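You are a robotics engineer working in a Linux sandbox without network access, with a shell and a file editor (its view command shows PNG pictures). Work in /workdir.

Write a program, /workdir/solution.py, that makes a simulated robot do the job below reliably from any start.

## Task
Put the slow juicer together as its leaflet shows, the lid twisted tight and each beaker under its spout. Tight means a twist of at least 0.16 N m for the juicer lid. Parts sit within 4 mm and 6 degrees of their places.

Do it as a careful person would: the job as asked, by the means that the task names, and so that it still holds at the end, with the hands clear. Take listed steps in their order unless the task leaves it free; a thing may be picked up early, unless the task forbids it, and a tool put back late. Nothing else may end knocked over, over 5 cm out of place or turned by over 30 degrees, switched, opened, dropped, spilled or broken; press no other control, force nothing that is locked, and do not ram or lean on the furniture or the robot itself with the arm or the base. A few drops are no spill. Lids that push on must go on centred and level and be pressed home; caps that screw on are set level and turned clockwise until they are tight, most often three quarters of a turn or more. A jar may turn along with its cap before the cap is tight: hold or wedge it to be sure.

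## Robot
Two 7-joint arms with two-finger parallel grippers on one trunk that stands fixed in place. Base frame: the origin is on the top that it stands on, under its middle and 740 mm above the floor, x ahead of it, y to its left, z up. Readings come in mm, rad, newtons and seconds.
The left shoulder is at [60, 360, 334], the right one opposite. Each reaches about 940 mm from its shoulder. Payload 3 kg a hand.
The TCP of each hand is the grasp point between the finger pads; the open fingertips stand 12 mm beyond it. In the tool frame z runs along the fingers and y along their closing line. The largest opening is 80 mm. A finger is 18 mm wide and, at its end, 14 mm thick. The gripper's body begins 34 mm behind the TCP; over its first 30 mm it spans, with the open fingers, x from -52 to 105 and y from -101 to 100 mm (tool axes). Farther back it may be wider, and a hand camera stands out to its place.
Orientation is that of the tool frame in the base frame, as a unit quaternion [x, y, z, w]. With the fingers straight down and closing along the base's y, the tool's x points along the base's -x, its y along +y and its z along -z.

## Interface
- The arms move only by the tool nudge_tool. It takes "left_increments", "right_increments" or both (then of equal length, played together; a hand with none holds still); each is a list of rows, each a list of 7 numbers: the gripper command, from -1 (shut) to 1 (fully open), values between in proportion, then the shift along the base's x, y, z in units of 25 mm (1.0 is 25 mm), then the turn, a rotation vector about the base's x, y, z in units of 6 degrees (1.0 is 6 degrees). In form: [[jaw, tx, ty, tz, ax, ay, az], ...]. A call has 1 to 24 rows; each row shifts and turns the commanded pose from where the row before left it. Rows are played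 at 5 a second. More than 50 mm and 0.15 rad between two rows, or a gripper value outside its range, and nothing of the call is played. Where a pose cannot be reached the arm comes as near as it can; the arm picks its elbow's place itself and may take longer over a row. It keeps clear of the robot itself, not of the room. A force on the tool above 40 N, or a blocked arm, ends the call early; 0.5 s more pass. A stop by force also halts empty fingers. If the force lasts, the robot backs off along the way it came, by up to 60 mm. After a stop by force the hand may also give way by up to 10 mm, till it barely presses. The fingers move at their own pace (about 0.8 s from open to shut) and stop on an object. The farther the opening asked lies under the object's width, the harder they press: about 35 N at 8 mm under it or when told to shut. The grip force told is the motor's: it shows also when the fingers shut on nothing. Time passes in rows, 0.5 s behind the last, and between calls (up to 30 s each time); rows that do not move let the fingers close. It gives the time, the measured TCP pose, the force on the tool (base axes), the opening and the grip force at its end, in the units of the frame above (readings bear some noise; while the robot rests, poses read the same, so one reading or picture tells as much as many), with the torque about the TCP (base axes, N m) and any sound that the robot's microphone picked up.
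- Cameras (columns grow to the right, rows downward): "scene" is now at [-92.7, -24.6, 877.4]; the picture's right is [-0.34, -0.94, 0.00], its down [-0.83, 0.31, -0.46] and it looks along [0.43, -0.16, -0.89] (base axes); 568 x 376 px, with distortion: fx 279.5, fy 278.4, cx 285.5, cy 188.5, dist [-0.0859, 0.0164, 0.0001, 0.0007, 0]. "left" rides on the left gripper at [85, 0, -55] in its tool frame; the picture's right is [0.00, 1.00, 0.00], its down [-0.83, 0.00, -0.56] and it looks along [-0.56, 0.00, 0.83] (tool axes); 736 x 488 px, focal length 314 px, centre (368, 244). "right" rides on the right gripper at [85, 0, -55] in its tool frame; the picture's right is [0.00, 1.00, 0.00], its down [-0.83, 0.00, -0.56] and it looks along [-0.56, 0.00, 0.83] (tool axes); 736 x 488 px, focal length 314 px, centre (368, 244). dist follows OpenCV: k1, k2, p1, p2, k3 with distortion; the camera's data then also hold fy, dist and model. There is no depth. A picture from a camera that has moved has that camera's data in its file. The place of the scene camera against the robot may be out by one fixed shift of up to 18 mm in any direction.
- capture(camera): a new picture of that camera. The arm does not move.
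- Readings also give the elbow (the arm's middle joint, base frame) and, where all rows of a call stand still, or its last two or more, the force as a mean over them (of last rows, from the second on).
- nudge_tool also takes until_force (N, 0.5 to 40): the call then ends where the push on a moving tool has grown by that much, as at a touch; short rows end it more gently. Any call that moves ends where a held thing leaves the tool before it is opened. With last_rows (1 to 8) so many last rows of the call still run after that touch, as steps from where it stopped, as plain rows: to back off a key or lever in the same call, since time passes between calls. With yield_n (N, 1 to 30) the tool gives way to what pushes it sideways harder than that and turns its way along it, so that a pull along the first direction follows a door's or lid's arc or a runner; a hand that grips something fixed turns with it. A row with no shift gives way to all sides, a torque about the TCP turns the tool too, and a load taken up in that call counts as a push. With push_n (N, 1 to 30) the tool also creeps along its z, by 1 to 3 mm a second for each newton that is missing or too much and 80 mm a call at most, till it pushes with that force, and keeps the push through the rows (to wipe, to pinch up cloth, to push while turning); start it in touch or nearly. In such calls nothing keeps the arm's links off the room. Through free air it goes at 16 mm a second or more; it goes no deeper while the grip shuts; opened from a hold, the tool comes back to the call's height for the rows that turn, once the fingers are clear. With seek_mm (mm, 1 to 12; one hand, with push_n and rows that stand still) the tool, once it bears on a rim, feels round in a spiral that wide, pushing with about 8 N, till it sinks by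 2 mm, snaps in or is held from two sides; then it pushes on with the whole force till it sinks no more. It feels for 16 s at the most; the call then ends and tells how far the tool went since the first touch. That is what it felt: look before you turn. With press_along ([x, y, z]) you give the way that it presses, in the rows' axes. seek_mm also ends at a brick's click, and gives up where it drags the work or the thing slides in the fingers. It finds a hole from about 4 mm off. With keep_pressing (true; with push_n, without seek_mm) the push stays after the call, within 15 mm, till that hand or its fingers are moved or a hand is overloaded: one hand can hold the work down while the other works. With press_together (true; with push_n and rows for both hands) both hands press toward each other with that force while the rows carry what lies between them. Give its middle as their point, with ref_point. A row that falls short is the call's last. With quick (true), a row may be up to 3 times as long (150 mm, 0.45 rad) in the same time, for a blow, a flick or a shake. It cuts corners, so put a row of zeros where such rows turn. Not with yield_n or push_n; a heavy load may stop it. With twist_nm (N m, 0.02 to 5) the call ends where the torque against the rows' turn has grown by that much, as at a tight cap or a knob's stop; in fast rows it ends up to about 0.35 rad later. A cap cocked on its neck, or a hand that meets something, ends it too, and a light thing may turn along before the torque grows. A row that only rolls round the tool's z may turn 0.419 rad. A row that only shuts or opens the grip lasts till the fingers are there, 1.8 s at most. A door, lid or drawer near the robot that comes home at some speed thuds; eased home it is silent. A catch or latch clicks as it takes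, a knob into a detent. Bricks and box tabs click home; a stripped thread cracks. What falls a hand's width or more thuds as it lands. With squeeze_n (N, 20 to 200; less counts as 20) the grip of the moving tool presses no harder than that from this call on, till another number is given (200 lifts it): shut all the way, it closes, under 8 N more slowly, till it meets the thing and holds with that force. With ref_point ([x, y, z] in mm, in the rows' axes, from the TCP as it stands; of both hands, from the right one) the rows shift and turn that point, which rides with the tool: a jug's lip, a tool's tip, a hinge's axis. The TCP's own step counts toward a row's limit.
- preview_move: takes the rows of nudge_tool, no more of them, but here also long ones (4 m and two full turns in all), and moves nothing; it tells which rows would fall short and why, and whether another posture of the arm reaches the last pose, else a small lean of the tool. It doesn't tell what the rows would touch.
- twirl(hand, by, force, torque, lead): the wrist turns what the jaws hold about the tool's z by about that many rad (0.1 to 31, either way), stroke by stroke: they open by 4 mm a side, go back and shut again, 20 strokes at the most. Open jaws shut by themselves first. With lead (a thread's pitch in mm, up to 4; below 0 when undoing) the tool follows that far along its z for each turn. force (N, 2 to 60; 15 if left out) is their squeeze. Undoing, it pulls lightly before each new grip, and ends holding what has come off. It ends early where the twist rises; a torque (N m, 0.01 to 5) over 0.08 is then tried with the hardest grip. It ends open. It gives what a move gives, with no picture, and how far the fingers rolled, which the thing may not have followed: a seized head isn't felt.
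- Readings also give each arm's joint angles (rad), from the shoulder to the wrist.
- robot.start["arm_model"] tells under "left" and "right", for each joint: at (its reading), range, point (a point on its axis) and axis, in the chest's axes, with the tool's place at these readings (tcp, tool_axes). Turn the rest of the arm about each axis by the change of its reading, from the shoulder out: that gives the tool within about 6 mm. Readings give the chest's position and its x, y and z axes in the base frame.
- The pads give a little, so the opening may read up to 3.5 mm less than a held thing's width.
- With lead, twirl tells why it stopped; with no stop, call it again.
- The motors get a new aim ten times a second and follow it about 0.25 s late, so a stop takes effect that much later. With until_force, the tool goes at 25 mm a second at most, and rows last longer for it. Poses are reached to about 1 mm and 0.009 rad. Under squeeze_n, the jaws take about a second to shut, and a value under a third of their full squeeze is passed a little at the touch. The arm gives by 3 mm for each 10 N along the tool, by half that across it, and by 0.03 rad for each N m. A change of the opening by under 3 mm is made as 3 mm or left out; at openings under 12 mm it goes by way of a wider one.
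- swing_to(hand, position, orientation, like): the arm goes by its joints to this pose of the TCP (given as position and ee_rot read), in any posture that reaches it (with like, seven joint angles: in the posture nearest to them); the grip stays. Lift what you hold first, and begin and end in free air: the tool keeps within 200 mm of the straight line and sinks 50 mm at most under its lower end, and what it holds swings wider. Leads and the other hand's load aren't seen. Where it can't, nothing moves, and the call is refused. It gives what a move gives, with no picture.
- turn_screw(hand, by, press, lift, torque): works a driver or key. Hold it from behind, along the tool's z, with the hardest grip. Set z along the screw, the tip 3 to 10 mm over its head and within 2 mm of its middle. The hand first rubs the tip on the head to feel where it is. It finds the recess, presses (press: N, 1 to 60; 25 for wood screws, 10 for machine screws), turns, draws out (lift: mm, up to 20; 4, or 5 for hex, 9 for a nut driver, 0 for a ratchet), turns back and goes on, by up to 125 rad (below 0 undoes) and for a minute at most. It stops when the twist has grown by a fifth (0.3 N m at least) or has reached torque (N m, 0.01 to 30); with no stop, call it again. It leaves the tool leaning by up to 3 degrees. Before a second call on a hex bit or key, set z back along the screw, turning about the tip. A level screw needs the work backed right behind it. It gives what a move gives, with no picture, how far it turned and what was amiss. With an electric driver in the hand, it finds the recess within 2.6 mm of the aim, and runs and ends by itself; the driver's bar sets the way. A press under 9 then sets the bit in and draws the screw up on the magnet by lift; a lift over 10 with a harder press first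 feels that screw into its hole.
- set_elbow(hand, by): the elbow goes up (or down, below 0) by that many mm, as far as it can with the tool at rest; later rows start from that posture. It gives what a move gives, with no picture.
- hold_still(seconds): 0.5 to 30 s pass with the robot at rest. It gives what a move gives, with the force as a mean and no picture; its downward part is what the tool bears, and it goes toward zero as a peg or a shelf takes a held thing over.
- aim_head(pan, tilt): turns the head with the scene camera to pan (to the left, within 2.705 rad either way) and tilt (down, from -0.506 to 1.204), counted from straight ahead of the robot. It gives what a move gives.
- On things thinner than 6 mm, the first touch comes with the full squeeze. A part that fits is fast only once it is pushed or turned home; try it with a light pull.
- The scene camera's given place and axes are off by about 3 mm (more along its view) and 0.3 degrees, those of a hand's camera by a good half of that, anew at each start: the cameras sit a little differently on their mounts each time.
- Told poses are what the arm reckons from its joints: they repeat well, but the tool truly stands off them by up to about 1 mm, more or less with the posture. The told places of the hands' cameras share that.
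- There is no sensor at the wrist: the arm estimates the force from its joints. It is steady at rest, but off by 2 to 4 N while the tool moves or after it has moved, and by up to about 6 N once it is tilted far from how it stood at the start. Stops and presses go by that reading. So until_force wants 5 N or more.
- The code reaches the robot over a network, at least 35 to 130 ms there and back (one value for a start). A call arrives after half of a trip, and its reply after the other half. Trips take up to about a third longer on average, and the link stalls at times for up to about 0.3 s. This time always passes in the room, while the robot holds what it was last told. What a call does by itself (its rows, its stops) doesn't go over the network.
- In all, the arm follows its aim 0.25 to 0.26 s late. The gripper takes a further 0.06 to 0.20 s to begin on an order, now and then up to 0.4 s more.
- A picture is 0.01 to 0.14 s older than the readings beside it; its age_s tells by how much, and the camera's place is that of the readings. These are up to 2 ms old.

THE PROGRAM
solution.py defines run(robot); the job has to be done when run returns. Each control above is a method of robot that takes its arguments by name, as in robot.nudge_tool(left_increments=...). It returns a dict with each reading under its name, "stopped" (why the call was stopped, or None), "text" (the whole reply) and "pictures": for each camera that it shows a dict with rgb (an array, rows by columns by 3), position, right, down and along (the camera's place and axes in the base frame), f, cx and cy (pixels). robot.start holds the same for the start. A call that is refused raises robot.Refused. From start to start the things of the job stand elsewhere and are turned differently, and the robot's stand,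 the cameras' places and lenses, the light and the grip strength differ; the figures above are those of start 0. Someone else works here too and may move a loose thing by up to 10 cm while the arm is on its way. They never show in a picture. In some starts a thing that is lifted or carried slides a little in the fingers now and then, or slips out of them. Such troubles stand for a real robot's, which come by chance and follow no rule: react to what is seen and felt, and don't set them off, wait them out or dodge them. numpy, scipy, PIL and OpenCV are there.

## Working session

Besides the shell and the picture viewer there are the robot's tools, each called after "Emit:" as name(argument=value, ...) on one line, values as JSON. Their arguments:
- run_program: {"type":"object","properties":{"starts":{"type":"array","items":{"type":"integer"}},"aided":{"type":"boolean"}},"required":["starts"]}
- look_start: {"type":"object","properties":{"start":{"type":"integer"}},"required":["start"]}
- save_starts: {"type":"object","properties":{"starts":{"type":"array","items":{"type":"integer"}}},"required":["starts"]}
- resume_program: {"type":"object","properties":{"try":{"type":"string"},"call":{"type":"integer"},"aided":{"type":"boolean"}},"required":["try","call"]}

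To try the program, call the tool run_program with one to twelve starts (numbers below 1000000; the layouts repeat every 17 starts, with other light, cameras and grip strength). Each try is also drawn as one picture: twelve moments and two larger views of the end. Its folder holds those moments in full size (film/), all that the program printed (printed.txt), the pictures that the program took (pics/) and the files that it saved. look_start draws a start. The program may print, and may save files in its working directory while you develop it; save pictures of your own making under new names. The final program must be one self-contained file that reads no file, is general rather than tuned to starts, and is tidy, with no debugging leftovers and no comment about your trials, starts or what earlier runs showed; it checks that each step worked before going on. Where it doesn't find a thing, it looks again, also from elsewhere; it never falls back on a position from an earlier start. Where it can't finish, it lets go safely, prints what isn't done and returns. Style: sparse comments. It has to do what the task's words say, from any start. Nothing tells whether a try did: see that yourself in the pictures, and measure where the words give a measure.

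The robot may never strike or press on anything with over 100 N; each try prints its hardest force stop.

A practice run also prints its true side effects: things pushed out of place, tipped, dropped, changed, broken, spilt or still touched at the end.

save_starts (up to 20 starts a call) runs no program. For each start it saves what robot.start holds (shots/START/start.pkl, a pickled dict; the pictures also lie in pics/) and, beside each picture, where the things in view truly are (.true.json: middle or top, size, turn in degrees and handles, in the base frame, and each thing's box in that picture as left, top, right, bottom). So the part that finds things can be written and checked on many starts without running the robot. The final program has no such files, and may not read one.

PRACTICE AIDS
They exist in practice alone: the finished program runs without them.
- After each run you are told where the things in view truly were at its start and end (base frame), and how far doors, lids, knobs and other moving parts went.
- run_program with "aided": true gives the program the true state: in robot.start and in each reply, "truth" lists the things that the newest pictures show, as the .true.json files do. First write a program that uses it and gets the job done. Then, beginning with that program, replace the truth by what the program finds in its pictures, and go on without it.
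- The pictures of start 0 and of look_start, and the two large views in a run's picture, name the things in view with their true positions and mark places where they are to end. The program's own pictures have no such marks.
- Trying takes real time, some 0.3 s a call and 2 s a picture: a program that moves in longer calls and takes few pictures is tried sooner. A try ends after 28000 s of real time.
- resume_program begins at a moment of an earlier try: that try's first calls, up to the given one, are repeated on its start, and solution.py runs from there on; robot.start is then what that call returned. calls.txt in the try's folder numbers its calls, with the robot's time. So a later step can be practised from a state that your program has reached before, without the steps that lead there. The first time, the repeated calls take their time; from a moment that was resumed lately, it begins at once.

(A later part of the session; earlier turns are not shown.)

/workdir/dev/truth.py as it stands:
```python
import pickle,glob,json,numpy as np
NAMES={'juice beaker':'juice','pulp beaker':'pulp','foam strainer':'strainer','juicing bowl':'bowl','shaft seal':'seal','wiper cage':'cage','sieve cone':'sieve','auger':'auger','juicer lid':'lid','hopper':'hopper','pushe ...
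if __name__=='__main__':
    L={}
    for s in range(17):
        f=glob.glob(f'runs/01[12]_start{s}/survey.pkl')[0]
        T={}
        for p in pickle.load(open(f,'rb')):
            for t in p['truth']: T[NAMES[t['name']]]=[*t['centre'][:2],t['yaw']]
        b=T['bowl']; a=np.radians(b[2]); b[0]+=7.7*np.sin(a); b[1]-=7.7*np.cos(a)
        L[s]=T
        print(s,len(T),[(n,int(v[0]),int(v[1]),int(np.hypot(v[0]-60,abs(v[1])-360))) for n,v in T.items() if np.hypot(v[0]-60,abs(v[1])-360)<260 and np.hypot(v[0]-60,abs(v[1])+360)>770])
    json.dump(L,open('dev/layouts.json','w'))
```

```bash
cd /workdir && ls && cat mk.sh && cat src/a_head.py src/dbg.py src/b_parts.py
```

```text
dev
mk.sh
pics
runs
shots
solution.py
src
start0
tab.py
#!/bin/bash
cd /workdir; cat $(for n in "$@"; do echo src/$n.py; done) > solution.py; python -c "import ast;ast.parse(open('/workdir/solution.py').read())"
"""Assembles the slow juicer in the order of its leaflet. Lengths are in mm, angles in rad."""
from dataclasses import dataclass, field

import cv2
import numpy as np
from scipy import ndimage, optimize
from scipy.spatial.transform import Rotation

DEG = np.pi / 180
UP = np.array([0.0, 0.0, 1.0])
HANDS = ("left", "right")


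class Trouble(Exception):
    """A step did not work out."""


def other_hand(hand):
    return HANDS[1 - HANDS.index(hand)]


def rot(axis, angle):
    angle = np.asarray(angle, float)
    i, j = (axis + 1) % 3, (axis + 2) % 3
    m = np.zeros(angle.shape + (3, 3))
    m[..., axis, axis] = 1
    m[..., i, i] = m[..., j, j] = np.cos(angle)
    m[..., j, i] = np.sin(angle)
    m[..., i, j] = -np.sin(angle)
    return m


def turn_of(vector):
    return Rotation.from_rotvec(vector).as_matrix()


def vector_of(turn):
    return Rotation.from_matrix(turn).as_rotvec()


def wrap(angle, period=2 * np.pi):
    return (angle + period / 2) % period - period / 2


def norm(v):
    return np.linalg.norm(v, axis=-1)


def at_height(xy, z):
    return np.array([xy[0], xy[1], z], float)


def tool_frame(yaw, tilt=0.0):
    """Fingers down, the camera looking toward yaw; a positive tilt raises the camera."""
    return rot(2, yaw) @ np.diag([-1.0, 1.0, -1.0]) @ rot(1, tilt)


import pickle
np.set_printoptions(precision=2, suppress=True, linewidth=200)


def debug(*a):
    with open("debug.txt", "a") as f:
        print(*[round(float(v), 2) if isinstance(v, float) else v for v in a], file=f)


# ---------------------------------------------------------------- the parts
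# A part's frame lies at its foot, on its axis. In the base's frame the juice beaker is at +x, the fork at +y.

@dataclass
class Body:
    """A solid of revolution, given by the corners (radius, height) of its section."""
    section: tuple
    opaque: bool = True
    origin: tuple = (0, 0, 0)
    axes: np.ndarray = field(default_factory=lambda: np.eye(3))


@dataclass
class Grip:
    kind: str                   # across the part, inside it or on its wall
    height: float
    width: float
    spare: float                # change of the opening for going round the part
    tilts: tuple = (0,)         # leans of the hand, in degrees

    def opening(self, spare=None):
        spare = self.spare if spare is None else spare
        return float(np.clip(self.width + (-spare if self.kind == "inside" else spare), 0, 80))


@dataclass
class Pose:
    position: np.ndarray
    axes: np.ndarray = field(default_factory=lambda: np.eye(3))

    @property
    def yaw(self):
        return np.arctan2(self.axes[1, 0] - self.axes[0, 1], self.axes[0, 0] + self.axes[1, 1])

    @property
    def lean(self):
        return np.arccos(min(self.axes[2, 2], 1.0))

    def point(self, local):
        return self.position + np.asarray(local, float) @ self.axes.T

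    def local(self, point):
        return (point - self.position) @ self.axes


@dataclass(eq=False)
class Part:
    name: str
    bodies: tuple
    posts: tuple                # upright cylinders (x, y, radius, top) that cover it
    patch: tuple                # a ring (colour, radius, height) that shows from above
    seat: tuple = (0, 0, 0)     # its place in the base's frame
    grip: Grip = None
    lines: tuple = ()           # straight edges
    marks: tuple = ()           # (colour, point, point): strips that tell its turn
    period: float = 0.0         # turn after which it looks the same; 0 for a round part
    pose: Pose = None

    @property
    def radius(self):
        return max(np.hypot(x, y) + r for x, y, r, _ in self.posts)

    @property
    def height(self):
        return max(top for *_, top in self.posts)

    def standing_posts(self):
        return [(*self.pose.point((x, y, 0))[:2], r, self.pose.position[2] + top) for x, y, r, top in self.posts]


def hoop(inner, outer, low, high):
    return Body(((inner, low), (outer, low), (outer, high), (inner, high), (inner, low)))


def mirrored(line):
    return tuple(np.array(line, float) * (x, y, 1) for x in (1, -1) for y in (1, -1))


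def juicer_parts():
    """The base, then the parts in the order of the leaflet."""
    wide, some = (0, 15, -15, 30, -30), (0, 15, -15)
    return {part.name: part for part in (
        Part("base",
             (Body(((65.8, 7), (66, 69.5), (59.6, 99.8), (14.6, 99.5), (14.2, 114), (0, 114))),),
             ((0, 0, 67, 100), (0, 0, 16, 134), (0, 68, 13, 130), (0, -62, 14, 70), (95, 0, 52, 10), (-95, 0, 52, 10)),
             ("red", 40, 100),
             lines=mirrored(((25, 77.1, 7), (112, 56.6, 7))) + mirrored(((141.5, 0, 7), (141.5, 22, 7))),
             marks=(("black", (0, 72, 40), (0, 72, 98)),), period=2 * np.pi),
        Part("juice",
             (Body(((27.2, 1), (29.8, 76.3), (26.8, 76.3), (24.3, 4.4)), False),),
             ((0, 0, 30, 76),), ("glass", 14, 4), (102, 0, 7), Grip("across", 62, 58.5, 21, wide)),
        Part("pulp",
             (Body(((0, 1), (27.1, 1.5), (29.7, 80.3), (26.7, 80.3), (24.6, 4), (0, 4))),),
             ((0, 0, 30, 80),), ("black", 18, 80.3), (-102, 0, 7), Grip("across", 66, 58.5, 21, wide)),
        Part("strainer",
             (Body(((20, 1), (23, 16), (29.7, 16.6), (29.7, 24), (22.1, 24), (22.5, 16))),),
             ((0, 0, 30, 24),), ("orange", 26, 24), (102, 0, 67), Grip("across", 28, 58.8, 21, some)),
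        Part("bowl",
             (Body(((16.4, 1), (57.6, 0.6), (57.6, 50), (54.7, 50.2), (55, 4), (16.5, 4)), False),
              Body(((10, 58), (10, 96)), True, (0, 0, 13), rot(1, -np.pi / 2)),
              Body(((7, 58), (7, 96)), True, (0, 0, 13), rot(1, np.pi / 2))),
             ((0, 0, 59, 50), (0, 67, 9, 28), (81, 0, 20, 26), (-81, 0, 20, 26)),
             ("grey", 35, 4), (0, 0, 100), Grip("wall", 41, 3.2, 24),
             marks=(("black", (-72, 0, 13), (-96, 0, 13)), ("orange", (0, 66, 13), (0, 73, 13))), period=2 * np.pi),
        Part("seal",
             (hoop(16.8, 24.7, 0.4, 9),),
             ((0, 0, 25, 9),), ("orange", 21, 9), (0, 0, 104), Grip("across", 14.5, 46.3, 22)),
        Part("cage",
             (hoop(48.4, 52.1, 46.6, 58), hoop(48.6, 52, 0.2, 8)),
             ((0, 0, 53, 58),), ("grey", 50.2, 58), (0, 0, 104), Grip("inside", 58, 70.5, 22, some),
             lines=mirrored(((5, 50, 10), (5, 50, 45))) + mirrored(((50, 5, 10), (50, 5, 45))),
             marks=(("orange", (0, 50, 12), (0, 50, 42)), ("orange", (0, -50, 12), (0, -50, 42))), period=np.pi),
        Part("sieve",
             (Body(((26.5, 0.5), (31.7, 0.5), (31.3, 10.5), (43, 60), (45.1, 60.5), (45.2, 69.8), (41, 70), (40.9, 60.2),
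                    (27.5, 10.3), (26.5, 0.5))),),
             ((0, 0, 46, 70),), ("black", 43, 70), (0, 0, 104), Grip("inside", 69, 53.5, 22, some)),
        Part("auger",
             (Body(((0, 40), (20.9, 40), (20.9, 52.1), (11.8, 60.1), (11.9, 74.1), (0, 74))),),
             ((0, 0, 28, 60), (0, 0, 13, 74)), ("brown", 7, 74), (0, 0, 114), Grip("across", 73, 23.4, 28, wide)),
        Part("lid",
             (Body(((0, 0), (61.4, 0.5), (61.7, 13.9), (56, 14), (58.7, 52.4), (19, 52.4), (19, 50.7))),
              Body(((21.9, 53), (21.9, 91.7), (18.9, 92.2), (18.9, 53)), False)),
             ((0, 0, 62, 53), (0, 0, 22, 92)), ("grey", 42, 52.4), (0, 0, 140), Grip("across", 77, 42.6, 28, some)),
        Part("hopper",
             (Body(((22.9, 0.4), (26, 0.4), (26, 16), (41.7, 36), (38.7, 36.4), (25.3, 19.1), (19, 18.5), (19.4, 16.5),
                    (22.9, 16), (22.9, 0.4))),),
             ((0, 0, 42, 36),), ("black", 34, 31), (0, 0, 216), Grip("inside", 22, 8.8, 9)),
        Part("pusher",
             (Body(((0, 0), (17.1, 1.6), (17.2, 46), (22.9, 46.3), (22.9, 49.4), (11.7, 51.9), (11.7, 69), (15.6, 70),
                    (15.6, 80.9), (0, 82))),),
             ((0, 0, 23, 52), (0, 0, 16, 82)), ("red", 8, 82), (0, 0, 189), Grip("across", 78, 29.2, 28, wide)))}
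```

```bash
cd /workdir && cat src/c_kin.py src/d_rig.py
```

```text
# ---------------------------------------------------------------- arm model
# The left arm is the mirror image of the right one.

MIRROR = {"left": np.array([1.0, -1.0, 1.0]), "right": np.ones(3)}
SHOULDER = np.array([60.0, -360.0, 334.0])
UPPER_ARM = np.array([82.5, 0.0, 316.0])
FOREARM = np.array([-82.5, 0.0, 384.0])
WRIST = np.array([-88.0, 0.0, 207.0])
JOINT_AXES = (2, 1, 2, 1, 2, 1, 2)
JOINT_LOW = np.array([-2.862, -1.727, -2.862, 0.105, -2.862, -0.575, -3.647])
JOINT_HIGH = np.array([2.862, 1.727, 2.862, 3.036, 2.862, 3.124, 2.076])
PARKED = np.array([0.0, -0.48, 0.0, 1.65, 0.0, 1.97, 0.0])

# Spheres (link, x, y, z, radius) round the links.
LINKS = np.array([
    (0, 0, 0, -290, 78), (0, -70, 0, -290, 85), (0, 0, 0, -225, 68), (0, 0, 0, -165, 62),
    (1, 0, -10, -110, 62), (1, 0, -50, -50, 58), (1, 0, -75, 0, 58), (1, 0, -25, 0, 58),
    (2, 0, 25, 0, 58), (2, 0, 75, 0, 58), (2, 0, 50, 55, 58), (2, 0, 10, 115, 60), (2, 0, 0, 170, 60),
    (3, 0, 0, 220, 60), (3, 25, 25, 270, 56), (3, 82, 60, 316, 54), (3, 82, 20, 316, 54),
    (4, 0, -20, 0, 54), (4, 0, -60, 0, 54), (4, -55, -30, 50, 54), (4, -82, 0, 100, 58),
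    (5, 0, 0, -225, 56), (5, 0, 45, -175, 44), (5, 0, 80, -125, 34), (5, 0, 88, -70, 38),
    (5, 0, 80, 0, 50), (5, 0, 30, 0, 50),
    (6, 0, 0, 0, 50), (6, -88, 0, -40, 47), (6, -88, 0, 10, 47),
    (7, 0, 0, -135, 47), (7, 0, 55, -125, 32), (7, 0, -55, -125, 32)], float)
PALM = np.array([(x, y, -51, 17) for x in (-11, 11) for y in np.linspace(-84, 84, 8)]
                + [(0, y, -80, 30) for y in np.linspace(-72, 72, 5)]
                + [(-38, 0, -62, 19), (90, 0, -62, 23), (55, 0, -88, 16)], float)
MAST = np.array([(0, 0, 50, 62), (10, 0, 120, 55)]
                + [(-20 - 100 * t, 0, 170 + 640 * t, 32) for t in np.linspace(0, 1, 14)]
                + [(-110, 0, 880, 90)], float)
CAMERA_PLACE = np.array([85.0, 0.0, -55.0])
CAMERA_AXES = np.array([(0, 1, 0), (-0.829, 0, -0.559), (-0.559, 0, 0.829)]).T
# Convex pieces of a finger, as corners (distance from its pad, tool z).
FINGER = (((-2, 14), (15, 14), (17, -6), (-2, -8)), ((2, -6), (17, -6), (29, -24), (28, -40), (12, -40), (12, -20)))


def frames(hand, q):
    """Origins and axes of the eight link frames for postures q (n by 7); the last is the tool's."""
    axes, origin = np.tile(np.eye(3), (len(q), 1, 1)), np.tile(SHOULDER, (len(q), 1))
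    all_axes, origins = [axes], [origin]
    for i, axis in enumerate(JOINT_AXES):
        if i in (3, 4, 6):
            origin = origin + axes @ {3: UPPER_ARM, 4: FOREARM, 6: WRIST}[i]
        axes = axes @ rot(axis, q[:, i])
        all_axes.append(axes)
        origins.append(origin)
    m = MIRROR[hand]
    return np.stack(origins, 1) * m, np.stack(all_axes, 1) * np.outer(m, m)


def tool_pose(hand, q):
    origins, axes = frames(hand, np.atleast_2d(q))
    return origins[0, 7], axes[0, 7]


def postures(hand, position, axes, samples=48):
    """Postures that reach a tool pose, sampled along the last joint."""
    m = MIRROR[hand]
    q7 = np.linspace(JOINT_LOW[6], JOINT_HIGH[6], samples)
    r6 = axes * np.outer(m, m) @ rot(2, -q7)
    reach = position * m - r6 @ WRIST - SHOULDER
    l1, l2 = norm(UPPER_ARM), norm(FOREARM)
    found = []
    with np.errstate(invalid="ignore"):
        q4 = (np.arccos((norm(reach) ** 2 - l1 ** 2 - l2 ** 2) / (2 * l1 * l2))
              + np.arcsin(UPPER_ARM[0] / l1) - np.arcsin(FOREARM[0] / l2))
        v = rot(1, -q4) @ UPPER_ARM + FOREARM
        w = np.einsum("nij,ni->nj", r6, reach)
        for flip in (1, -1):
            q6 = flip * np.arccos(v[:, 2] / np.hypot(w[:, 0], w[:, 2])) - np.arctan2(w[:, 0], w[:, 2])
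            q6 = wrap(q6 - 1.5) + 1.5
            u = np.einsum("nij,nj->ni", rot(1, q6), w)
            q5 = wrap(np.arctan2(v[:, 1], v[:, 0]) - np.arctan2(u[:, 1], u[:, 0]))
            r3 = r6 @ rot(1, -q6) @ rot(2, -q5) @ rot(1, -q4)
            for s in (1, -1):
                found.append(np.stack([np.arctan2(s * r3[:, 1, 2], s * r3[:, 0, 2]), s * np.arccos(r3[:, 2, 2]),
                                       np.arctan2(s * r3[:, 2, 1], -s * r3[:, 2, 0]), q4, q5, q6, q7], 1))
        q = np.vstack(found)
        return q[joint_room(q) > 0]


def joint_room(q):
    return np.minimum(q - JOINT_LOW, JOINT_HIGH - q).min(-1)


def follow(hand, q, shift, turn=(0, 0, 0), steps=6):
    """Postures (steps by n by 7) along a straight tool move made with the least joint motion."""
    start, start_axes = (f[:, 7] for f in frames(hand, q))
    signs = np.where(np.array(JOINT_AXES) == 2, MIRROR[hand][1], 1.0)
    path = []
    for t in np.linspace(0, 1, steps + 1)[1:]:
        aim, aim_axes = start + t * np.asarray(shift), turn_of(t * np.asarray(turn)) @ start_axes
        for _ in range(2):
            origins, axes = frames(hand, q)
            spin = np.stack([axes[:, i + 1, :, a] for i, a in enumerate(JOINT_AXES)], 1) * signs[:, None]
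            jacobian = np.concatenate([np.cross(spin, origins[:, 7:] - origins[:, 1:]) / 1000, spin], 2)
            twist = np.cross(axes[:, 7], aim_axes, axis=1).sum(2) / 2
            error = np.concatenate([(aim - origins[:, 7]) / 1000, twist], 1)
            square = jacobian.transpose(0, 2, 1) @ jacobian + 1e-5 * np.eye(6)
            q = q + (jacobian @ np.linalg.solve(square, error[..., None]))[..., 0]
        lost = norm(frames(hand, q)[0][:, 7] - aim) > 2
        path.append(np.where(lost[:, None], JOINT_HIGH + 1, q))


def awkwardness(hand, q):
    """Low for an upright elbow and joints far from their ends."""
    elbow = frames(hand, q)[0][:, 4]
    stretch = np.clip(0.9 - q[:, 3], 0, None)
    ends = (0.03 / np.clip(np.minimum(q - JOINT_LOW, JOINT_HIGH - q), 0.03, None)).sum(1)
    upright = SHOULDER[2] + norm(UPPER_ARM) * np.cos(np.hypot(q[:, 1], 0.25))
    return (0.25 * np.abs(q[:, [0, 2, 4]]).sum(1) + 0.15 * np.abs(q[:, 0] - q[:, 2]) + ends + 4 * stretch
            + np.clip(upright - elbow[:, 2], 0, None) / 100)


def link_spheres(hand, q):
    origins, axes = frames(hand, q)
    link = LINKS[:, 0].astype(int)
    return origins[:, link] + np.einsum("nkij,kj->nki", axes[:, link], LINKS[:, 1:4] * MIRROR[hand]), LINKS[:, 4]


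def posture_gap(hand, a, b):
    """How far apart the arm stands in two postures, from the elbow on."""
    spheres = link_spheres(hand, np.array([a, b]))[0][:, LINKS[:, 0] >= 3]
    return norm(spheres[0] - spheres[1]).max()


def finger_spheres(opening):
    shape = [(-4, 7, 6, 6), (4, 7, 6, 6), (0, 7, -3, 9), (0, 17, -22, 11)]
    return np.array([(x, s * (opening / 2 + y), z, r) for x, y, z, r in shape for s in (1, -1)], float)


def sphere_gap(a, ra, b, rb):
    square = (a ** 2).sum(-1)[..., :, None] + (b ** 2).sum(-1)[..., None, :] - 2 * a @ np.swapaxes(b, -1, -2)
    return (np.sqrt(np.maximum(square, 0)) - ra[:, None] - rb).min((-1, -2))


@dataclass
class Room:
    """What the arms keep clear of. Posts are upright cylinders (x, y, radius, top), listed by name."""
    front: float = 735.0
    side: float = -535.0
    leaflets: list = field(default_factory=lambda: [(-2000.0, 2000.0, 515.0)])
    posts: dict = field(default_factory=lambda: {"unseen": [(300.0, 0.0, 2000.0, 150.0)]})

    def gap(self, centres, radii, skip=()):
        x, y, z = np.moveaxis(centres, -1, 0)
        gap = np.minimum(self.front - x, y - self.side) - 10
        for right, left, foot in self.leaflets:
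            face = 0.81 * (foot - x) + 0.586 * z
            gap = np.minimum(gap, np.maximum.reduce([face, right - y, y - left, z - 268]) - 4)
        for name, posts in self.posts.items():
            for px, py, radius, top in () if name in skip else posts:
                out, over = np.hypot(x - px, y - py) - radius, z - top
                gap = np.minimum(gap, np.hypot(out.clip(0), over.clip(0)) + np.maximum(out, over).clip(None, 0))
        return (gap - radii).min(-1)


def clearance(room, hand, q, other_q, carried, skip=()):
    """Free distance of each posture from the room and the robot. carried: spheres in the tool frame."""
    other = other_hand(hand)
    links, link_radii = link_spheres(hand, q)
    origins, axes = frames(hand, q)
    tool = np.vstack([PALM, carried])
    tool_centres = origins[:, 7:] + tool[:, :3] @ axes[:, 7].transpose(0, 2, 1)
    centres, radii = np.concatenate([links, tool_centres], 1), np.concatenate([link_radii, tool[:, 3]])
    link = np.concatenate([LINKS[:, 0], np.full(len(tool), 8)])

    other_links, other_radii = link_spheres(other, other_q[None])
    other_tcp, other_axes = tool_pose(other, other_q)
    other_tool = np.vstack([PALM, finger_spheres(80)])
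    fixed = np.vstack([other_links[0], other_tcp + other_tool[:, :3] @ other_axes.T, MAST[:, :3]])
    fixed_radii = np.concatenate([other_radii, other_tool[:, 3], MAST[:, 3]])

    moving, outer, column = link >= 2, link >= 5, link <= 2
    palm = moving & (np.arange(len(link)) < len(LINKS) + len(PALM))
    return np.minimum.reduce([
        room.gap(centres[:, moving], radii[moving] + 8 * (link[moving] < 8), skip),
        (centres[:, palm, 2] - radii[palm]).min(1),
        sphere_gap(centres[:, moving], radii[moving], fixed, fixed_radii) - 12,
        sphere_gap(centres[:, outer], radii[outer], centres[:, column], radii[column]) - 4,
        sphere_gap(centres[:, link == 8], radii[link == 8], centres[:, link == 3], radii[link == 3]) - 4])


# ---------------------------------------------------------------- moving

class Rig:
    """The robot's controls, with planning round what is known of the room."""

    def __init__(self, robot):
        self.robot = robot
        self.state = robot.start
        self.room = Room()
        self.jaw = {hand: 80.0 for hand in HANDS}
        self.load = {hand: np.zeros((0, 4)) for hand in HANDS}
        self.aim = {hand: self.pose(hand) for hand in HANDS}
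        self.random = np.random.default_rng(0)

    def read(self, hand, name):
        return np.array(self.state[f"{hand}_{name}"], float)

    def pose(self, hand):
        return self.read(hand, "position"), Rotation.from_quat(self.read(hand, "ee_rot")).as_matrix()

    def joints(self, hand):
        return self.read(hand, "joint angles")

    def call(self, control, **arguments):
        reply = getattr(self.robot, control)(**arguments)
        if "left_position" in reply:
            self.state = reply
        return reply

    def rows(self, hand, shift, turn, step):
        count = int(max(1, np.ceil(norm(shift) / step), np.ceil(norm(turn) / 0.14)))
        row = [self.jaw[hand] / 40 - 1, *(shift / count / 25), *(turn / count / (6 * DEG))]
        return [[float(v) for v in row]] * count

    def glide(self, hand, position, axes=None, step=40.0, **options):
        """Moves the tool in a straight line. Returns why it stopped early, or None."""
        start, start_axes = self.aim[hand]
        axes = start_axes if axes is None else axes
        rows = self.rows(hand, position - start, vector_of(axes @ start_axes.T), step)
        for i in range(0, len(rows), 24):
            stopped = self.call("nudge_tool", **{f"{hand}_increments": rows[i:i + 24]}, **options)["stopped"]
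            if stopped:
                break
        self.aim[hand] = position, axes
        if stopped or "push_n" in options or norm(self.pose(hand)[0] - position) > 6:
            self.aim[hand] = self.pose(hand)
        return stopped

    def shift(self, hand, by, **options):
        return self.glide(hand, self.aim[hand][0] + by, **options)

    def set_jaws(self, hand, opening, squeeze=200):
        self.jaw[hand] = float(np.clip(opening, 0, 80))
        self.glide(hand, self.aim[hand][0], squeeze_n=squeeze)
        return float(self.read(hand, "opening"))

    def free(self, hand, q, carried=None, skip=(), other_q=None):
        if carried is None:
            carried = np.vstack([finger_spheres(self.read(hand, "opening")), self.load[hand]])
        if other_q is None:
            other_q = self.joints(other_hand(hand))
        gap = clearance(self.room, hand, q, other_q, carried, skip)
        return np.where(joint_room(q) > 0.015, gap, -100.0)

    def passable(self, hand, a, b):
        """Whether a plain swing of the joints from a to b is clear and stays near the straight line."""
        t = np.linspace(0, 1, int(np.abs(b - a).max() / 0.05) + 3)[:, None]
        q = a + t * (b - a)
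        origins, axes = frames(hand, q)
        tcp = origins[:, 7]
        if norm(tcp - tcp[0] - t * (tcp[-1] - tcp[0])).max() > 170 or tcp[:, 2].min() < min(tcp[[0, -1], 2]) - 35:
            return False
        if axes[:, 7, 2, 2].max() > -0.4:
            return False
        gap = self.free(hand, q)
        ramp = 30 * np.abs(b - a).max()
        needed = np.minimum(20, np.minimum(gap[0] - 2 + ramp * t[:, 0], gap[-1] - 2 + ramp * (1 - t[:, 0])))
        return bool((gap >= needed).all())

    def route(self, hand, start, goal):
        """Postures to swing through, found with two growing trees."""
        if self.passable(hand, start, goal):
            return [goal]
        trees = [[[start]], [[goal]]]
        for attempt in range(600):
            spread = 0.15 + attempt / 400
            between = start + self.random.random() * (goal - start)
            q = between + self.random.random() * 0.7 * (PARKED - between) + self.random.normal(0, spread, 7)
            if self.free(hand, q[None])[0] < 25:
                continue
            joined = []
            for tree in trees:
                near = sorted(tree, key=lambda path: norm(path[-1] - q) + len(path))[:3]
                path = next((path for path in near if self.passable(hand, path[-1], q)), None)
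                if path:
                    tree.append(path + [q])
                    joined.append(path)
            if len(joined) == 2:
                return joined[0][1:] + [q] + joined[1][::-1]
        return None

    def swing(self, hand, start, goal):
        """Swings along one leg of a route, in halves where the whole is refused."""
        position, axes = tool_pose(hand, goal)
        try:
            reply = self.call("swing_to", hand=hand, position=position.tolist(), like=goal.tolist(),
                              orientation=Rotation.from_matrix(axes).as_quat().tolist())
        except self.robot.Refused as e:
            debug("refused", hand, start, goal, position)
            middle = (start + goal) / 2
            return norm(goal - start) > 0.3 and self.swing(hand, start, middle) and self.swing(hand, middle, goal)
        self.aim[hand] = self.pose(hand) if reply["stopped"] else (position, axes)
        if reply["stopped"]:
            raise Trouble(f"a swing of the {hand} arm {reply['stopped']}")
        if posture_gap(hand, self.joints(hand), goal) > 25:
            debug("posture differs", hand, goal, self.joints(hand))
        return posture_gap(hand, self.joints(hand), goal) < 50

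    def travel(self, hand, goal):
        """Goes to a posture. Returns whether the arm got there."""
        for _ in range(3):
            route = self.route(hand, self.joints(hand), goal)
            if route is None:
                debug("no route", hand, self.joints(hand), goal)
                return False
            if all(self.swing(hand, self.joints(hand), q) for q in route):
                return True
        return False

    def reach(self, hand, position, axes):
        """Swings to a tool pose in a comfortable posture."""
        q = postures(hand, position, axes)
        if len(q):
            q = q[self.free(hand, q) > 10]
        if not len(q):
            return False
        cost = awkwardness(hand, q) + 0.1 * norm(q - self.joints(hand))
        return any(self.travel(hand, q[i]) for i in np.argsort(cost)[:3])

    def park(self, hand):
        if posture_gap(hand, self.joints(hand), PARKED) > 50 and not self.travel(hand, PARKED):
            raise Trouble(f"the {hand} arm found no way to its rest")
```

```bash
cd /workdir && cat src/e_plan.py src/f_see.py src/x_survey.py dev/lib.py dev/v2.py
```

```text
# ---------------------------------------------------------------- choosing how to take and set down a part

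WALL_RADIUS = 57.0
RISE = 100.0


@dataclass
class Approach:
    """A hand's way down onto a part: the tool's lean and turn, and the posture at the top of the line."""
    hand: str
    yaw: float
    tilt: float
    side: int
    top: np.ndarray = None
    cost: float = np.inf

    @property
    def axes(self):
        return tool_frame(self.yaw, self.tilt)

    def tcp(self, part, foot):
        return foot + part.grip_z * UP + self.side * WALL_RADIUS * self.axes[:, 1]


def carried_spheres(part, axes, foot):
    """Spheres round a held part in the tool frame; foot is its place from the TCP, in base axes."""
    radius = min(part.radius, 30.0)
    ring = part.radius - radius
    angles = np.arange(8 if ring > 5 else 1) * np.pi / 4
    heights = np.linspace(radius * 0.6, max(part.height - radius * 0.6, radius * 0.6), 2)
    centres = np.array([(ring * np.cos(a), ring * np.sin(a), z) for a in angles for z in heights])
    return np.column_stack([(foot + centres) @ axes, np.full(len(centres), radius + 3)])


def rate(rig, approach, part, foot, rise, fingers, skip):
    """Fills in the best posture for an approach and its cost."""
    hand, axes = approach.hand, approach.axes
    q = postures(hand, approach.tcp(part, foot), axes, 40)
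    q = q[joint_room(q) > 0.06]
    if not len(q):
        return approach
    gap = rig.free(hand, q, fingers, skip, PARKED)
    cost = awkwardness(hand, q) + np.clip(25 - gap, 0, None) / 10
    best = [i for i in np.argsort(cost) if gap[i] > 2][:8]
    if not best:
        return approach
    path = follow(hand, q[best], rise * UP, steps=4)
    gaps = rig.free(hand, path.reshape(-1, 7), fingers, skip, PARKED).reshape(4, -1)
    cost = cost[best] + np.clip(25 - gaps.min(0), 0, None) / 10 + np.clip(0.2 - joint_room(path).min(0), 0, None) * 10
    cost[(gaps.min(0) < 2) | (gaps[-1] < 8) | (joint_room(path).min(0) < 0.05)] = np.inf
    approach.top, approach.cost = path[-1, np.argmin(cost)], cost.min() + abs(approach.tilt) * 4
    return approach


def approaches(rig, part, foot, rise, skip, hands, tilts, yaws, sides=(0,), opening=None):
    """The approaches that are clear, the best first."""
    fingers = np.zeros((0, 4)) if opening is None else finger_spheres(opening)
    rated = [rate(rig, Approach(hand, yaw, tilt, side), part, foot, rise, fingers, skip)
             for hand in hands if norm(foot - SHOULDER * MIRROR[hand]) < 1000
             for tilt in tilts for yaw in yaws for side in sides]
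    return sorted((a for a in rated if np.isfinite(a.cost)), key=lambda a: a.cost)


# ---------------------------------------------------------------- seeing

CHANNELS = np.array([[0.6, 0.6, 0.6], [2.0, -2.4, 0.0], [0.0, 1.6, -2.2]], np.float32)


def sample(image, pixels):
    flat = pixels.reshape(-1, 2).astype(np.float32)
    padded = np.resize(flat, (len(flat) // 1024 + 1, 1024, 2))
    values = cv2.remap(image, padded, None, cv2.INTER_LINEAR).reshape(len(padded) * 1024, -1)
    return values[:len(flat)].reshape(*pixels.shape[:-1], values.shape[1])


def blur(image, sigma):
    return cv2.GaussianBlur(image, (0, 0), sigma)


class View:
    """A picture from a hand's camera, with its edges and what the robot itself hides in it."""

    def __init__(self, picture, hand, opening, spheres, error):
        self.hand = hand
        self.error = error
        self.told = Pose(np.array(picture["position"], float),
                         np.array([picture["right"], picture["down"], picture["along"]], float).T)
        self.focal, self.centre = picture["f"], np.array([picture["cx"], picture["cy"]], float)
        self.rgb = blur(picture["rgb"].astype(np.float32), 0.8)
        mixed = cv2.transform(self.rgb, CHANNELS)
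        mixed[..., 1:] = blur(mixed[..., 1:], 0.8)
        dx, dy = cv2.Sobel(mixed, -1, 1, 0), cv2.Sobel(mixed, -1, 0, 1)
        xx, yy, xy = (dx * dx).sum(2), (dy * dy).sum(2), (dx * dy).sum(2)
        level = blur(xx + yy, 2.0) + 2 * np.median(xx + yy) + 1
        self.tensor = np.dstack([xx, yy, xy])
        self.edges = np.dstack([xx - yy, 2 * xy]) / np.maximum(level * 1.3, xx + yy)[..., None]
        self.depth = np.full(xx.shape, 3000, np.float32)
        self.cover(opening, spheres)

    @property
    def camera(self):
        return Pose(self.told.point(self.error[:3]), self.told.axes @ turn_of(self.error[3:]))

    def pixels(self, ahead):
        return ahead[..., :2] / np.maximum(ahead[..., 2:], 1) * self.focal + self.centre

    def project(self, points):
        return self.pixels(self.camera.local(points))

    def cover(self, opening, spheres):
        centres = self.camera.local(spheres[:, :3])
        around = np.array([(np.cos(a), np.sin(a), 0) for a in np.arange(12) * np.pi / 6])
        for i in np.argsort(-centres[:, 2]):
            if centres[i, 2] > spheres[i, 3]:
                facing = Rotation.align_vectors([centres[i]], [UP])[0].as_matrix()
                self.fill(centres[i] + spheres[i, 3] * around @ facing.T, centres[i, 2])
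        mount = Pose(CAMERA_PLACE, CAMERA_AXES)
        for side in (1, -1):
            for piece in FINGER:
                corners = [(x, side * (opening / 2 + y), z) for y, z in piece for x in (-11, 11)]
                self.fill(mount.local(np.array(corners)), 0)

    def fill(self, ahead, depth):
        corners = np.clip(self.pixels(ahead), -3000, 3000).astype(np.int32)
        cv2.fillConvexPoly(self.depth, cv2.convexHull(corners), float(depth))

    def sees(self, points):
        ahead = self.camera.local(points)
        pixels = self.pixels(ahead)
        inside = ((pixels > 3) & (pixels < np.array(self.depth.shape[::-1]) - 4)).all(-1)
        return inside & (ahead[..., 2] > 20) & (ahead[..., 2] < sample(self.depth, pixels)[..., 0])


def hidden(part, points, eye):
    """Which points the part's opaque bodies hide from the eye, all in the part's frame."""
    covered = np.zeros(len(points), bool)
    for body in part.bodies:
        if body.opaque:
            section = np.array(body.section, float)
            (r0, z0), (r1, z1) = section[:-1].T, section[1:].T
            rise = np.where(z1 == z0, 1e-3, z1 - z0)
            p = (points - body.origin) @ body.axes
            ray = (eye - points) @ body.axes
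            ray /= norm(ray)[:, None]
            radius, growth = r0 + (r1 - r0) / rise * (p[:, 2:] - z0), (r1 - r0) / rise * ray[:, 2:]
            a = (ray[:, :2] ** 2).sum(1)[:, None] - growth ** 2
            b = (p[:, :2] * ray[:, :2]).sum(1)[:, None] - radius * growth
            c = (p[:, :2] ** 2).sum(1)[:, None] - radius ** 2
            with np.errstate(invalid="ignore", divide="ignore"):
                reach = (-b + np.array([1, -1])[:, None, None] * np.sqrt(b * b - a * c)) / a
                share = (p[:, 2:] + reach * ray[:, 2:] - z0) / rise
                covered |= ((reach > 0.8) & (share >= 0) & (share <= 1)).any((0, 2))
    return covered


def stroke(start, end, spacing):
    """Points along a straight edge, each with its direction."""
    start, way = np.asarray(start, float), np.subtract(end, start)
    count = max(1, int(norm(way) / spacing))
    points = start + (np.arange(count)[:, None] + 0.5) / count * way
    return np.hstack([points, np.tile(way / norm(way), (count, 1))])


def circle(radius, height, spacing):
    angle = np.linspace(0, 2 * np.pi, max(12, int(2 * np.pi * radius / spacing)), endpoint=False)
    cos, sin, zero = np.cos(angle), np.sin(angle), np.zeros_like(angle)
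    return np.column_stack([radius * cos, radius * sin, zero + height, -sin, cos, zero])


def outline(part, eye, spacing, turned=True):
    """The edges that a part shows to the eye, in its frame; without turned, only those that no turn changes."""
    edges = [stroke(*line, spacing) for line in part.lines if turned]
    for body in part.bodies:
        if not turned and any(body.origin):
            continue
        x, y, z = (eye - body.origin) @ body.axes
        found = [circle(r, h, spacing) for r, h in body.section if r > 0 for _ in [0]][:len(set(body.section))]
        for (r0, z0), (r1, z1) in zip(body.section, body.section[1:]):
            grazing = (r0 + (r1 - r0) / (z1 - z0) * (z - z0)) / (np.hypot(x, y) + 1e-6) if abs(z1 - z0) > 4 else 1
            for angle in np.arctan2(y, x) + np.array([1, -1]) * np.arccos(grazing) if abs(grazing) < 1 else ():
                cos, sin = np.cos(angle), np.sin(angle)
                found.append(stroke((r0 * cos, r0 * sin, z0), (r1 * cos, r1 * sin, z1), spacing))
        found = np.vstack(found)
        edges.append(np.hstack([body.origin + found[:, :3] @ body.axes.T, found[:, 3:] @ body.axes.T]))
    edges = np.vstack(edges)
    return edges[~hidden(part, edges[:, :3], eye)]


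def visible(view, points, others):
    shown = view.sees(points)
    for other in others:
        shown &= ~hidden(other, other.pose.local(points), other.pose.local(view.camera.position))
    return shown


def shown_edges(view, part, pose, others=(), spacing=3.0, turned=True):
    """A part's visible edge points in the room, their normals in the picture and the share of the outline they are."""
    edges = outline(part, pose.local(view.camera.position), spacing, turned)
    points, ways = pose.point(edges[:, :3]), edges[:, 3:] @ pose.axes.T
    shown = visible(view, points, others)
    along = view.project(points[shown] + 0.1 * ways[shown]) - view.project(points[shown])
    return points[shown], along[:, ::-1] * (1, -1) / (norm(along)[:, None] + 1e-9), shown.mean()


def doubled(normals):
    return np.stack([normals[..., 0] ** 2 - normals[..., 1] ** 2, 2 * normals[..., 0] * normals[..., 1]], -1)

def camera_over(spot, yaw, tilt):
    axes = tool_frame(yaw, tilt)
    return spot - axes @ [85, 0, -55], axes

def run(robot):
    rig = Rig(robot)
    pics = []
    def snap(c):
        r = robot.capture(camera=c); p = dict(r['pictures'][c]); p['truth'] = r.get('truth'); p['hand'] = c; p['state'] = {k: v for k, v in rig.state.items() if k.startswith(c)}
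        pics.append(p)
    for h in sorted(HANDS, key=lambda h: -rig.pose(h)[0][2]):
        rig.park(h)
    snap('scene')
    for h in HANDS:
        m = MIRROR[h]
        snap(h)
        for spot, yaw, tilt in [((390, -330, 500), 0, 32), ((470, -330, 450), 80, 22), ((440, -330, 430), 165, 15), ((290, -30, 470), 50, 28)]:
            ok = rig.reach(h, *camera_over(np.array(spot) * m, yaw * DEG * m[1], tilt * DEG))
            debug(h, spot, ok, rig.joints(h), rig.state['time'])
            if ok: snap(h)
        rig.park(h)
    pickle.dump(pics, open('survey.pkl', 'wb'))
import sys,json,time,pickle,glob,os
os.environ['OMP_NUM_THREADS']='1'
for _n in 'a_head dbg b_parts c_kin d_rig e_plan f_see'.split(): exec(compile(open(f'/workdir/src/{_n}.py').read(),_n,'exec'))
sys.path.insert(0,'/workdir/dev')
from truth import NAMES
from mont import mont
PARTS=juicer_parts()
def truepose(truth,n):
    for t in truth:
        if NAMES.get(t['name'])==n:
            P=Pose(np.array([*t['centre'][:2],t['foot_top_z'][0]]),rot(2,t['yaw']*DEG)); P.tilt=t['tilt']
            if n=='bowl': P.position=P.point([0,-7.7,0])
            return P
def mkview(p,err=None):
    h=p['hand']; st=p['state']; sph=[MAST]
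    for hh in HANDS:
        q=np.array(st.get(f'{hh}_joint angles',PARKED)); c,r=link_spheres(hh,q[None]); k=LINKS[:,0]<(5 if hh==h else 9); sph.append(np.c_[c[0],r][k])
    v=View(p,h,st[f'{h}_opening'],np.vstack(sph),np.zeros(6) if err is None else err); v.truth=p['truth']; return v
def overlay(v,P,pad=12,size=500,gain=1.5,P2=None):
    uv=v.project(P); lo=np.clip(uv.min(0)-pad,0,None); hi=np.minimum(uv.max(0)+pad,[735,487]); s=size/max(hi-lo)
    rgb=v.rgb.copy(); rgb[v.depth<3000]*=np.array([.8,.8,1.2],np.float32)
    M=np.array([[s,0,-lo[0]*s],[0,s,-lo[1]*s]]); im=cv2.warpAffine((255*(rgb.clip(0,255)/255.)**(1/gain)).astype(np.uint8),M,(size,size),flags=cv2.INTER_CUBIC)
    for u in (uv-lo)*s: cv2.circle(im,(int(u[0]*16),int(u[1]*16)),18,(0,255,0),-1,cv2.LINE_AA,4)
    if P2 is not None:
        for u in (v.project(P2)-lo)*s: cv2.circle(im,(int(u[0]*16),int(u[1]*16)),22,(0,0,255),-1,cv2.LINE_AA,4)
    return im
def survey(s):
    return pickle.load(open(glob.glob(f'/workdir/runs/01[12]_start{s}/survey.pkl')[0],'rb'))[1:]
LAY=json.load(open('/workdir/dev/layouts.json'))
exec(open('/workdir/dev/v0.py').read())
import os, scipy.sparse as sp, scipy.sparse.linalg as spl
SH['base']=[('red',[(66,7),(66,72),(59,98),(14.5,98)]),('metal',[(14.5,98),(14.5,112),(0,112)])]
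SH['hopper']=[('black',[(23,0),(26,0),(26,16),(41,35),(38,36),(24.5,19),(18.5,19),(18.5,16),(23,16),(23,0)])]
if os.path.exists('dev/sh.json') and len(sys.argv)>1: SH=json.load(open('dev/sh.json'))
SH={n:[(c,np.array(p,float)) for c,p in s] for n,s in SH.items()}
obs=[]
for d in ['023_start9','023_start19','023_start25','018_start9']:
    for f in sorted(glob.glob(f'runs/{d}/*.pkl')):
        n,r=os.path.basename(f)[:-4].split('_')
        if r in('set','done'): continue
        p=pickle.load(open(f,'rb')); tp=truepose(p,n)
        if tp is None or tp[2]>1: continue
        v=View(p); uv=v.project(outline(SH[n],v.position-tp[0])[0]+tp[0]); lo=np.clip(uv.min(0)-25,0,None).astype(int); hi=(uv.max(0)+25).astype(int)
        v.T=v.T[lo[1]:hi[1],lo[0]:hi[0]].copy(); v.Q=v.Q[lo[1]:hi[1],lo[0]:hi[0]].copy(); v.lo=lo; del v.gx,v.gy,v.rgb,p['rgb']
        obs.append((n,v,tp[0],(d.split('_')[1],p['hand']),(d,n,tuple(tp[0])),r))
print(len(obs))
idx={}
def ix(k,m):
    if k not in idx: idx[k]=np.arange(m)+sum(map(len,idx.values()))
    return idx[k]
for n,v,pos,ck,pk,r in obs: ix(ck,6); ix(pk,3); ix(n,2*sum(len(p) for c,p in SH[n]))
N=sum(map(len,idx.values())); x=np.zeros(N); sig=np.ones(N)
for k,i in idx.items(): sig[i]=1.0 if isinstance(k,str) else ([1.5]*3+[.003]*3 if len(k)==2 else [.35,.35,.02 if k[2][2]==0 else .4])
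def shells(n):
    d=x[idx[n]].reshape(-1,2); o=0; out=[]
    for c,p in SH[n]: out.append((c,p+d[o:o+len(p)]*(p[:,:1]>0))); o+=len(p)
    return out
for it,rng in enumerate([5,5,4,3,3,2.5,2,2,1.5,1.5,1.5,1.5]):
    H=np.diag(1/sig**2); b=-x/sig**2; stats={}
    if it<3:
        for k,i in idx.items():
            if isinstance(k,str): H[i,i]=1e6
    for n,v,pos,ck,pk,r in obs:
        v.set(x[idx[ck]]); o=pos+x[idx[pk]]
        P,T,I=outline(shells(n),v.position-o); uv=v.project(P+o); t=v.project(P+o+T*.1)-uv; t/=norm(t)[:,None]; nn=t[:,::-1]*[1,-1]
        s=np.arange(-rng-.5,rng+.51,.5); U=uv[:,None]+s[:,None]*nn[:,None]-v.lo
        q=sample(v.Q,U); e=q[...,0]*(nn[:,:1]**2-nn[:,1:]**2)+q[...,1]*2*nn[:,:1]*nn[:,1:]
        TT=sample(v.T,U); m=np.sqrt(np.maximum(TT[...,0]*nn[:,:1]**2+TT[...,1]*nn[:,1:]**2+2*TT[...,2]*nn[:,:1]*nn[:,1:],0))
        pk_=(m[:,1:-1]>=m[:,2:])&(m[:,1:-1]>m[:,:-2]); sc=pk_*e[:,1:-1]*np.exp(-.5*(s[1:-1]/rng)**2)
        j=sc.argmax(1)+1; ar=np.arange(len(j)); a_,b_,c_=m[ar,j-1],m[ar,j],m[ar,j+1]
        off=s[j]+.25*(a_-c_)/np.minimum(a_-2*b_+c_,-1e-6); ok=(sc.max(1)>.3)&(uv>4).all(1)&(uv<[731,483]).all(1)
        w=np.where(ok,np.clip(e[ar,j],0,1)/(1+(off/(rng/3))**2),0); off=np.where(ok,off,0)
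        c=(P+o-v.position)@v.axes; gc=v.p['f']/c[:,2:]*np.c_[nn,-(nn*c[:,:2]).sum(1)/c[:,2]]; g=gc@v.axes.T
        rad=P*[1,1,0]/np.maximum(norm(P[:,:2]),1e-6)[:,None]; gr=(g*rad).sum(1)
        Jp=np.zeros((len(P),len(idx[n]))); 
        for col,wt in ((0,1-I[:,2]),(1,I[:,2])):
            ii=I[:,col].astype(int); Jp[ar,2*ii]+=gr*wt; Jp[ar,2*ii+1]+=g[:,2]*wt
        J=np.c_[-gc,np.cross(gc,c),g,Jp]; ii=np.r_[idx[ck],idx[pk],idx[n]]
        W=w/8; H[np.ix_(ii,ii)]+=J.T@(J*W[:,None]); b[ii]+=J.T@(W*off)
        mid=e[:,len(s)//2]
        for a in np.unique(I[:,:2],axis=0):
            k=(I[:,:2]==a).all(1); stats.setdefault((n,*a.astype(int)),[]).append((k.sum(),mid[k].sum()))
    x+=np.linalg.solve(H,b)
for k,i in idx.items():
    if not isinstance(k,str) and len(k)==2: print(k,x[i][:3],x[i][3:]/DEG)
for n in SH:
    o=0; txt=''
    for c,p in shells(n):
        txt+=f' {c}:'
        for i,q in enumerate(p):
            st=np.sum(stats.get((n,o+i,o+i),[(0,0)]),0); txt+=f' ({q[0]:.1f},{q[1]:.1f})'+(f'[{st[1]/st[0]:.2f}]' if st[0]>100 else '')
        o+=len(p)
    print(n,txt)
json.dump({n:[(c,p.tolist()) for c,p in shells(n)] for n in SH},open('dev/sh.json','w'))
pickle.dump({k:x[i] for k,i in idx.items()},open('dev/ba.pkl','wb'))
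```

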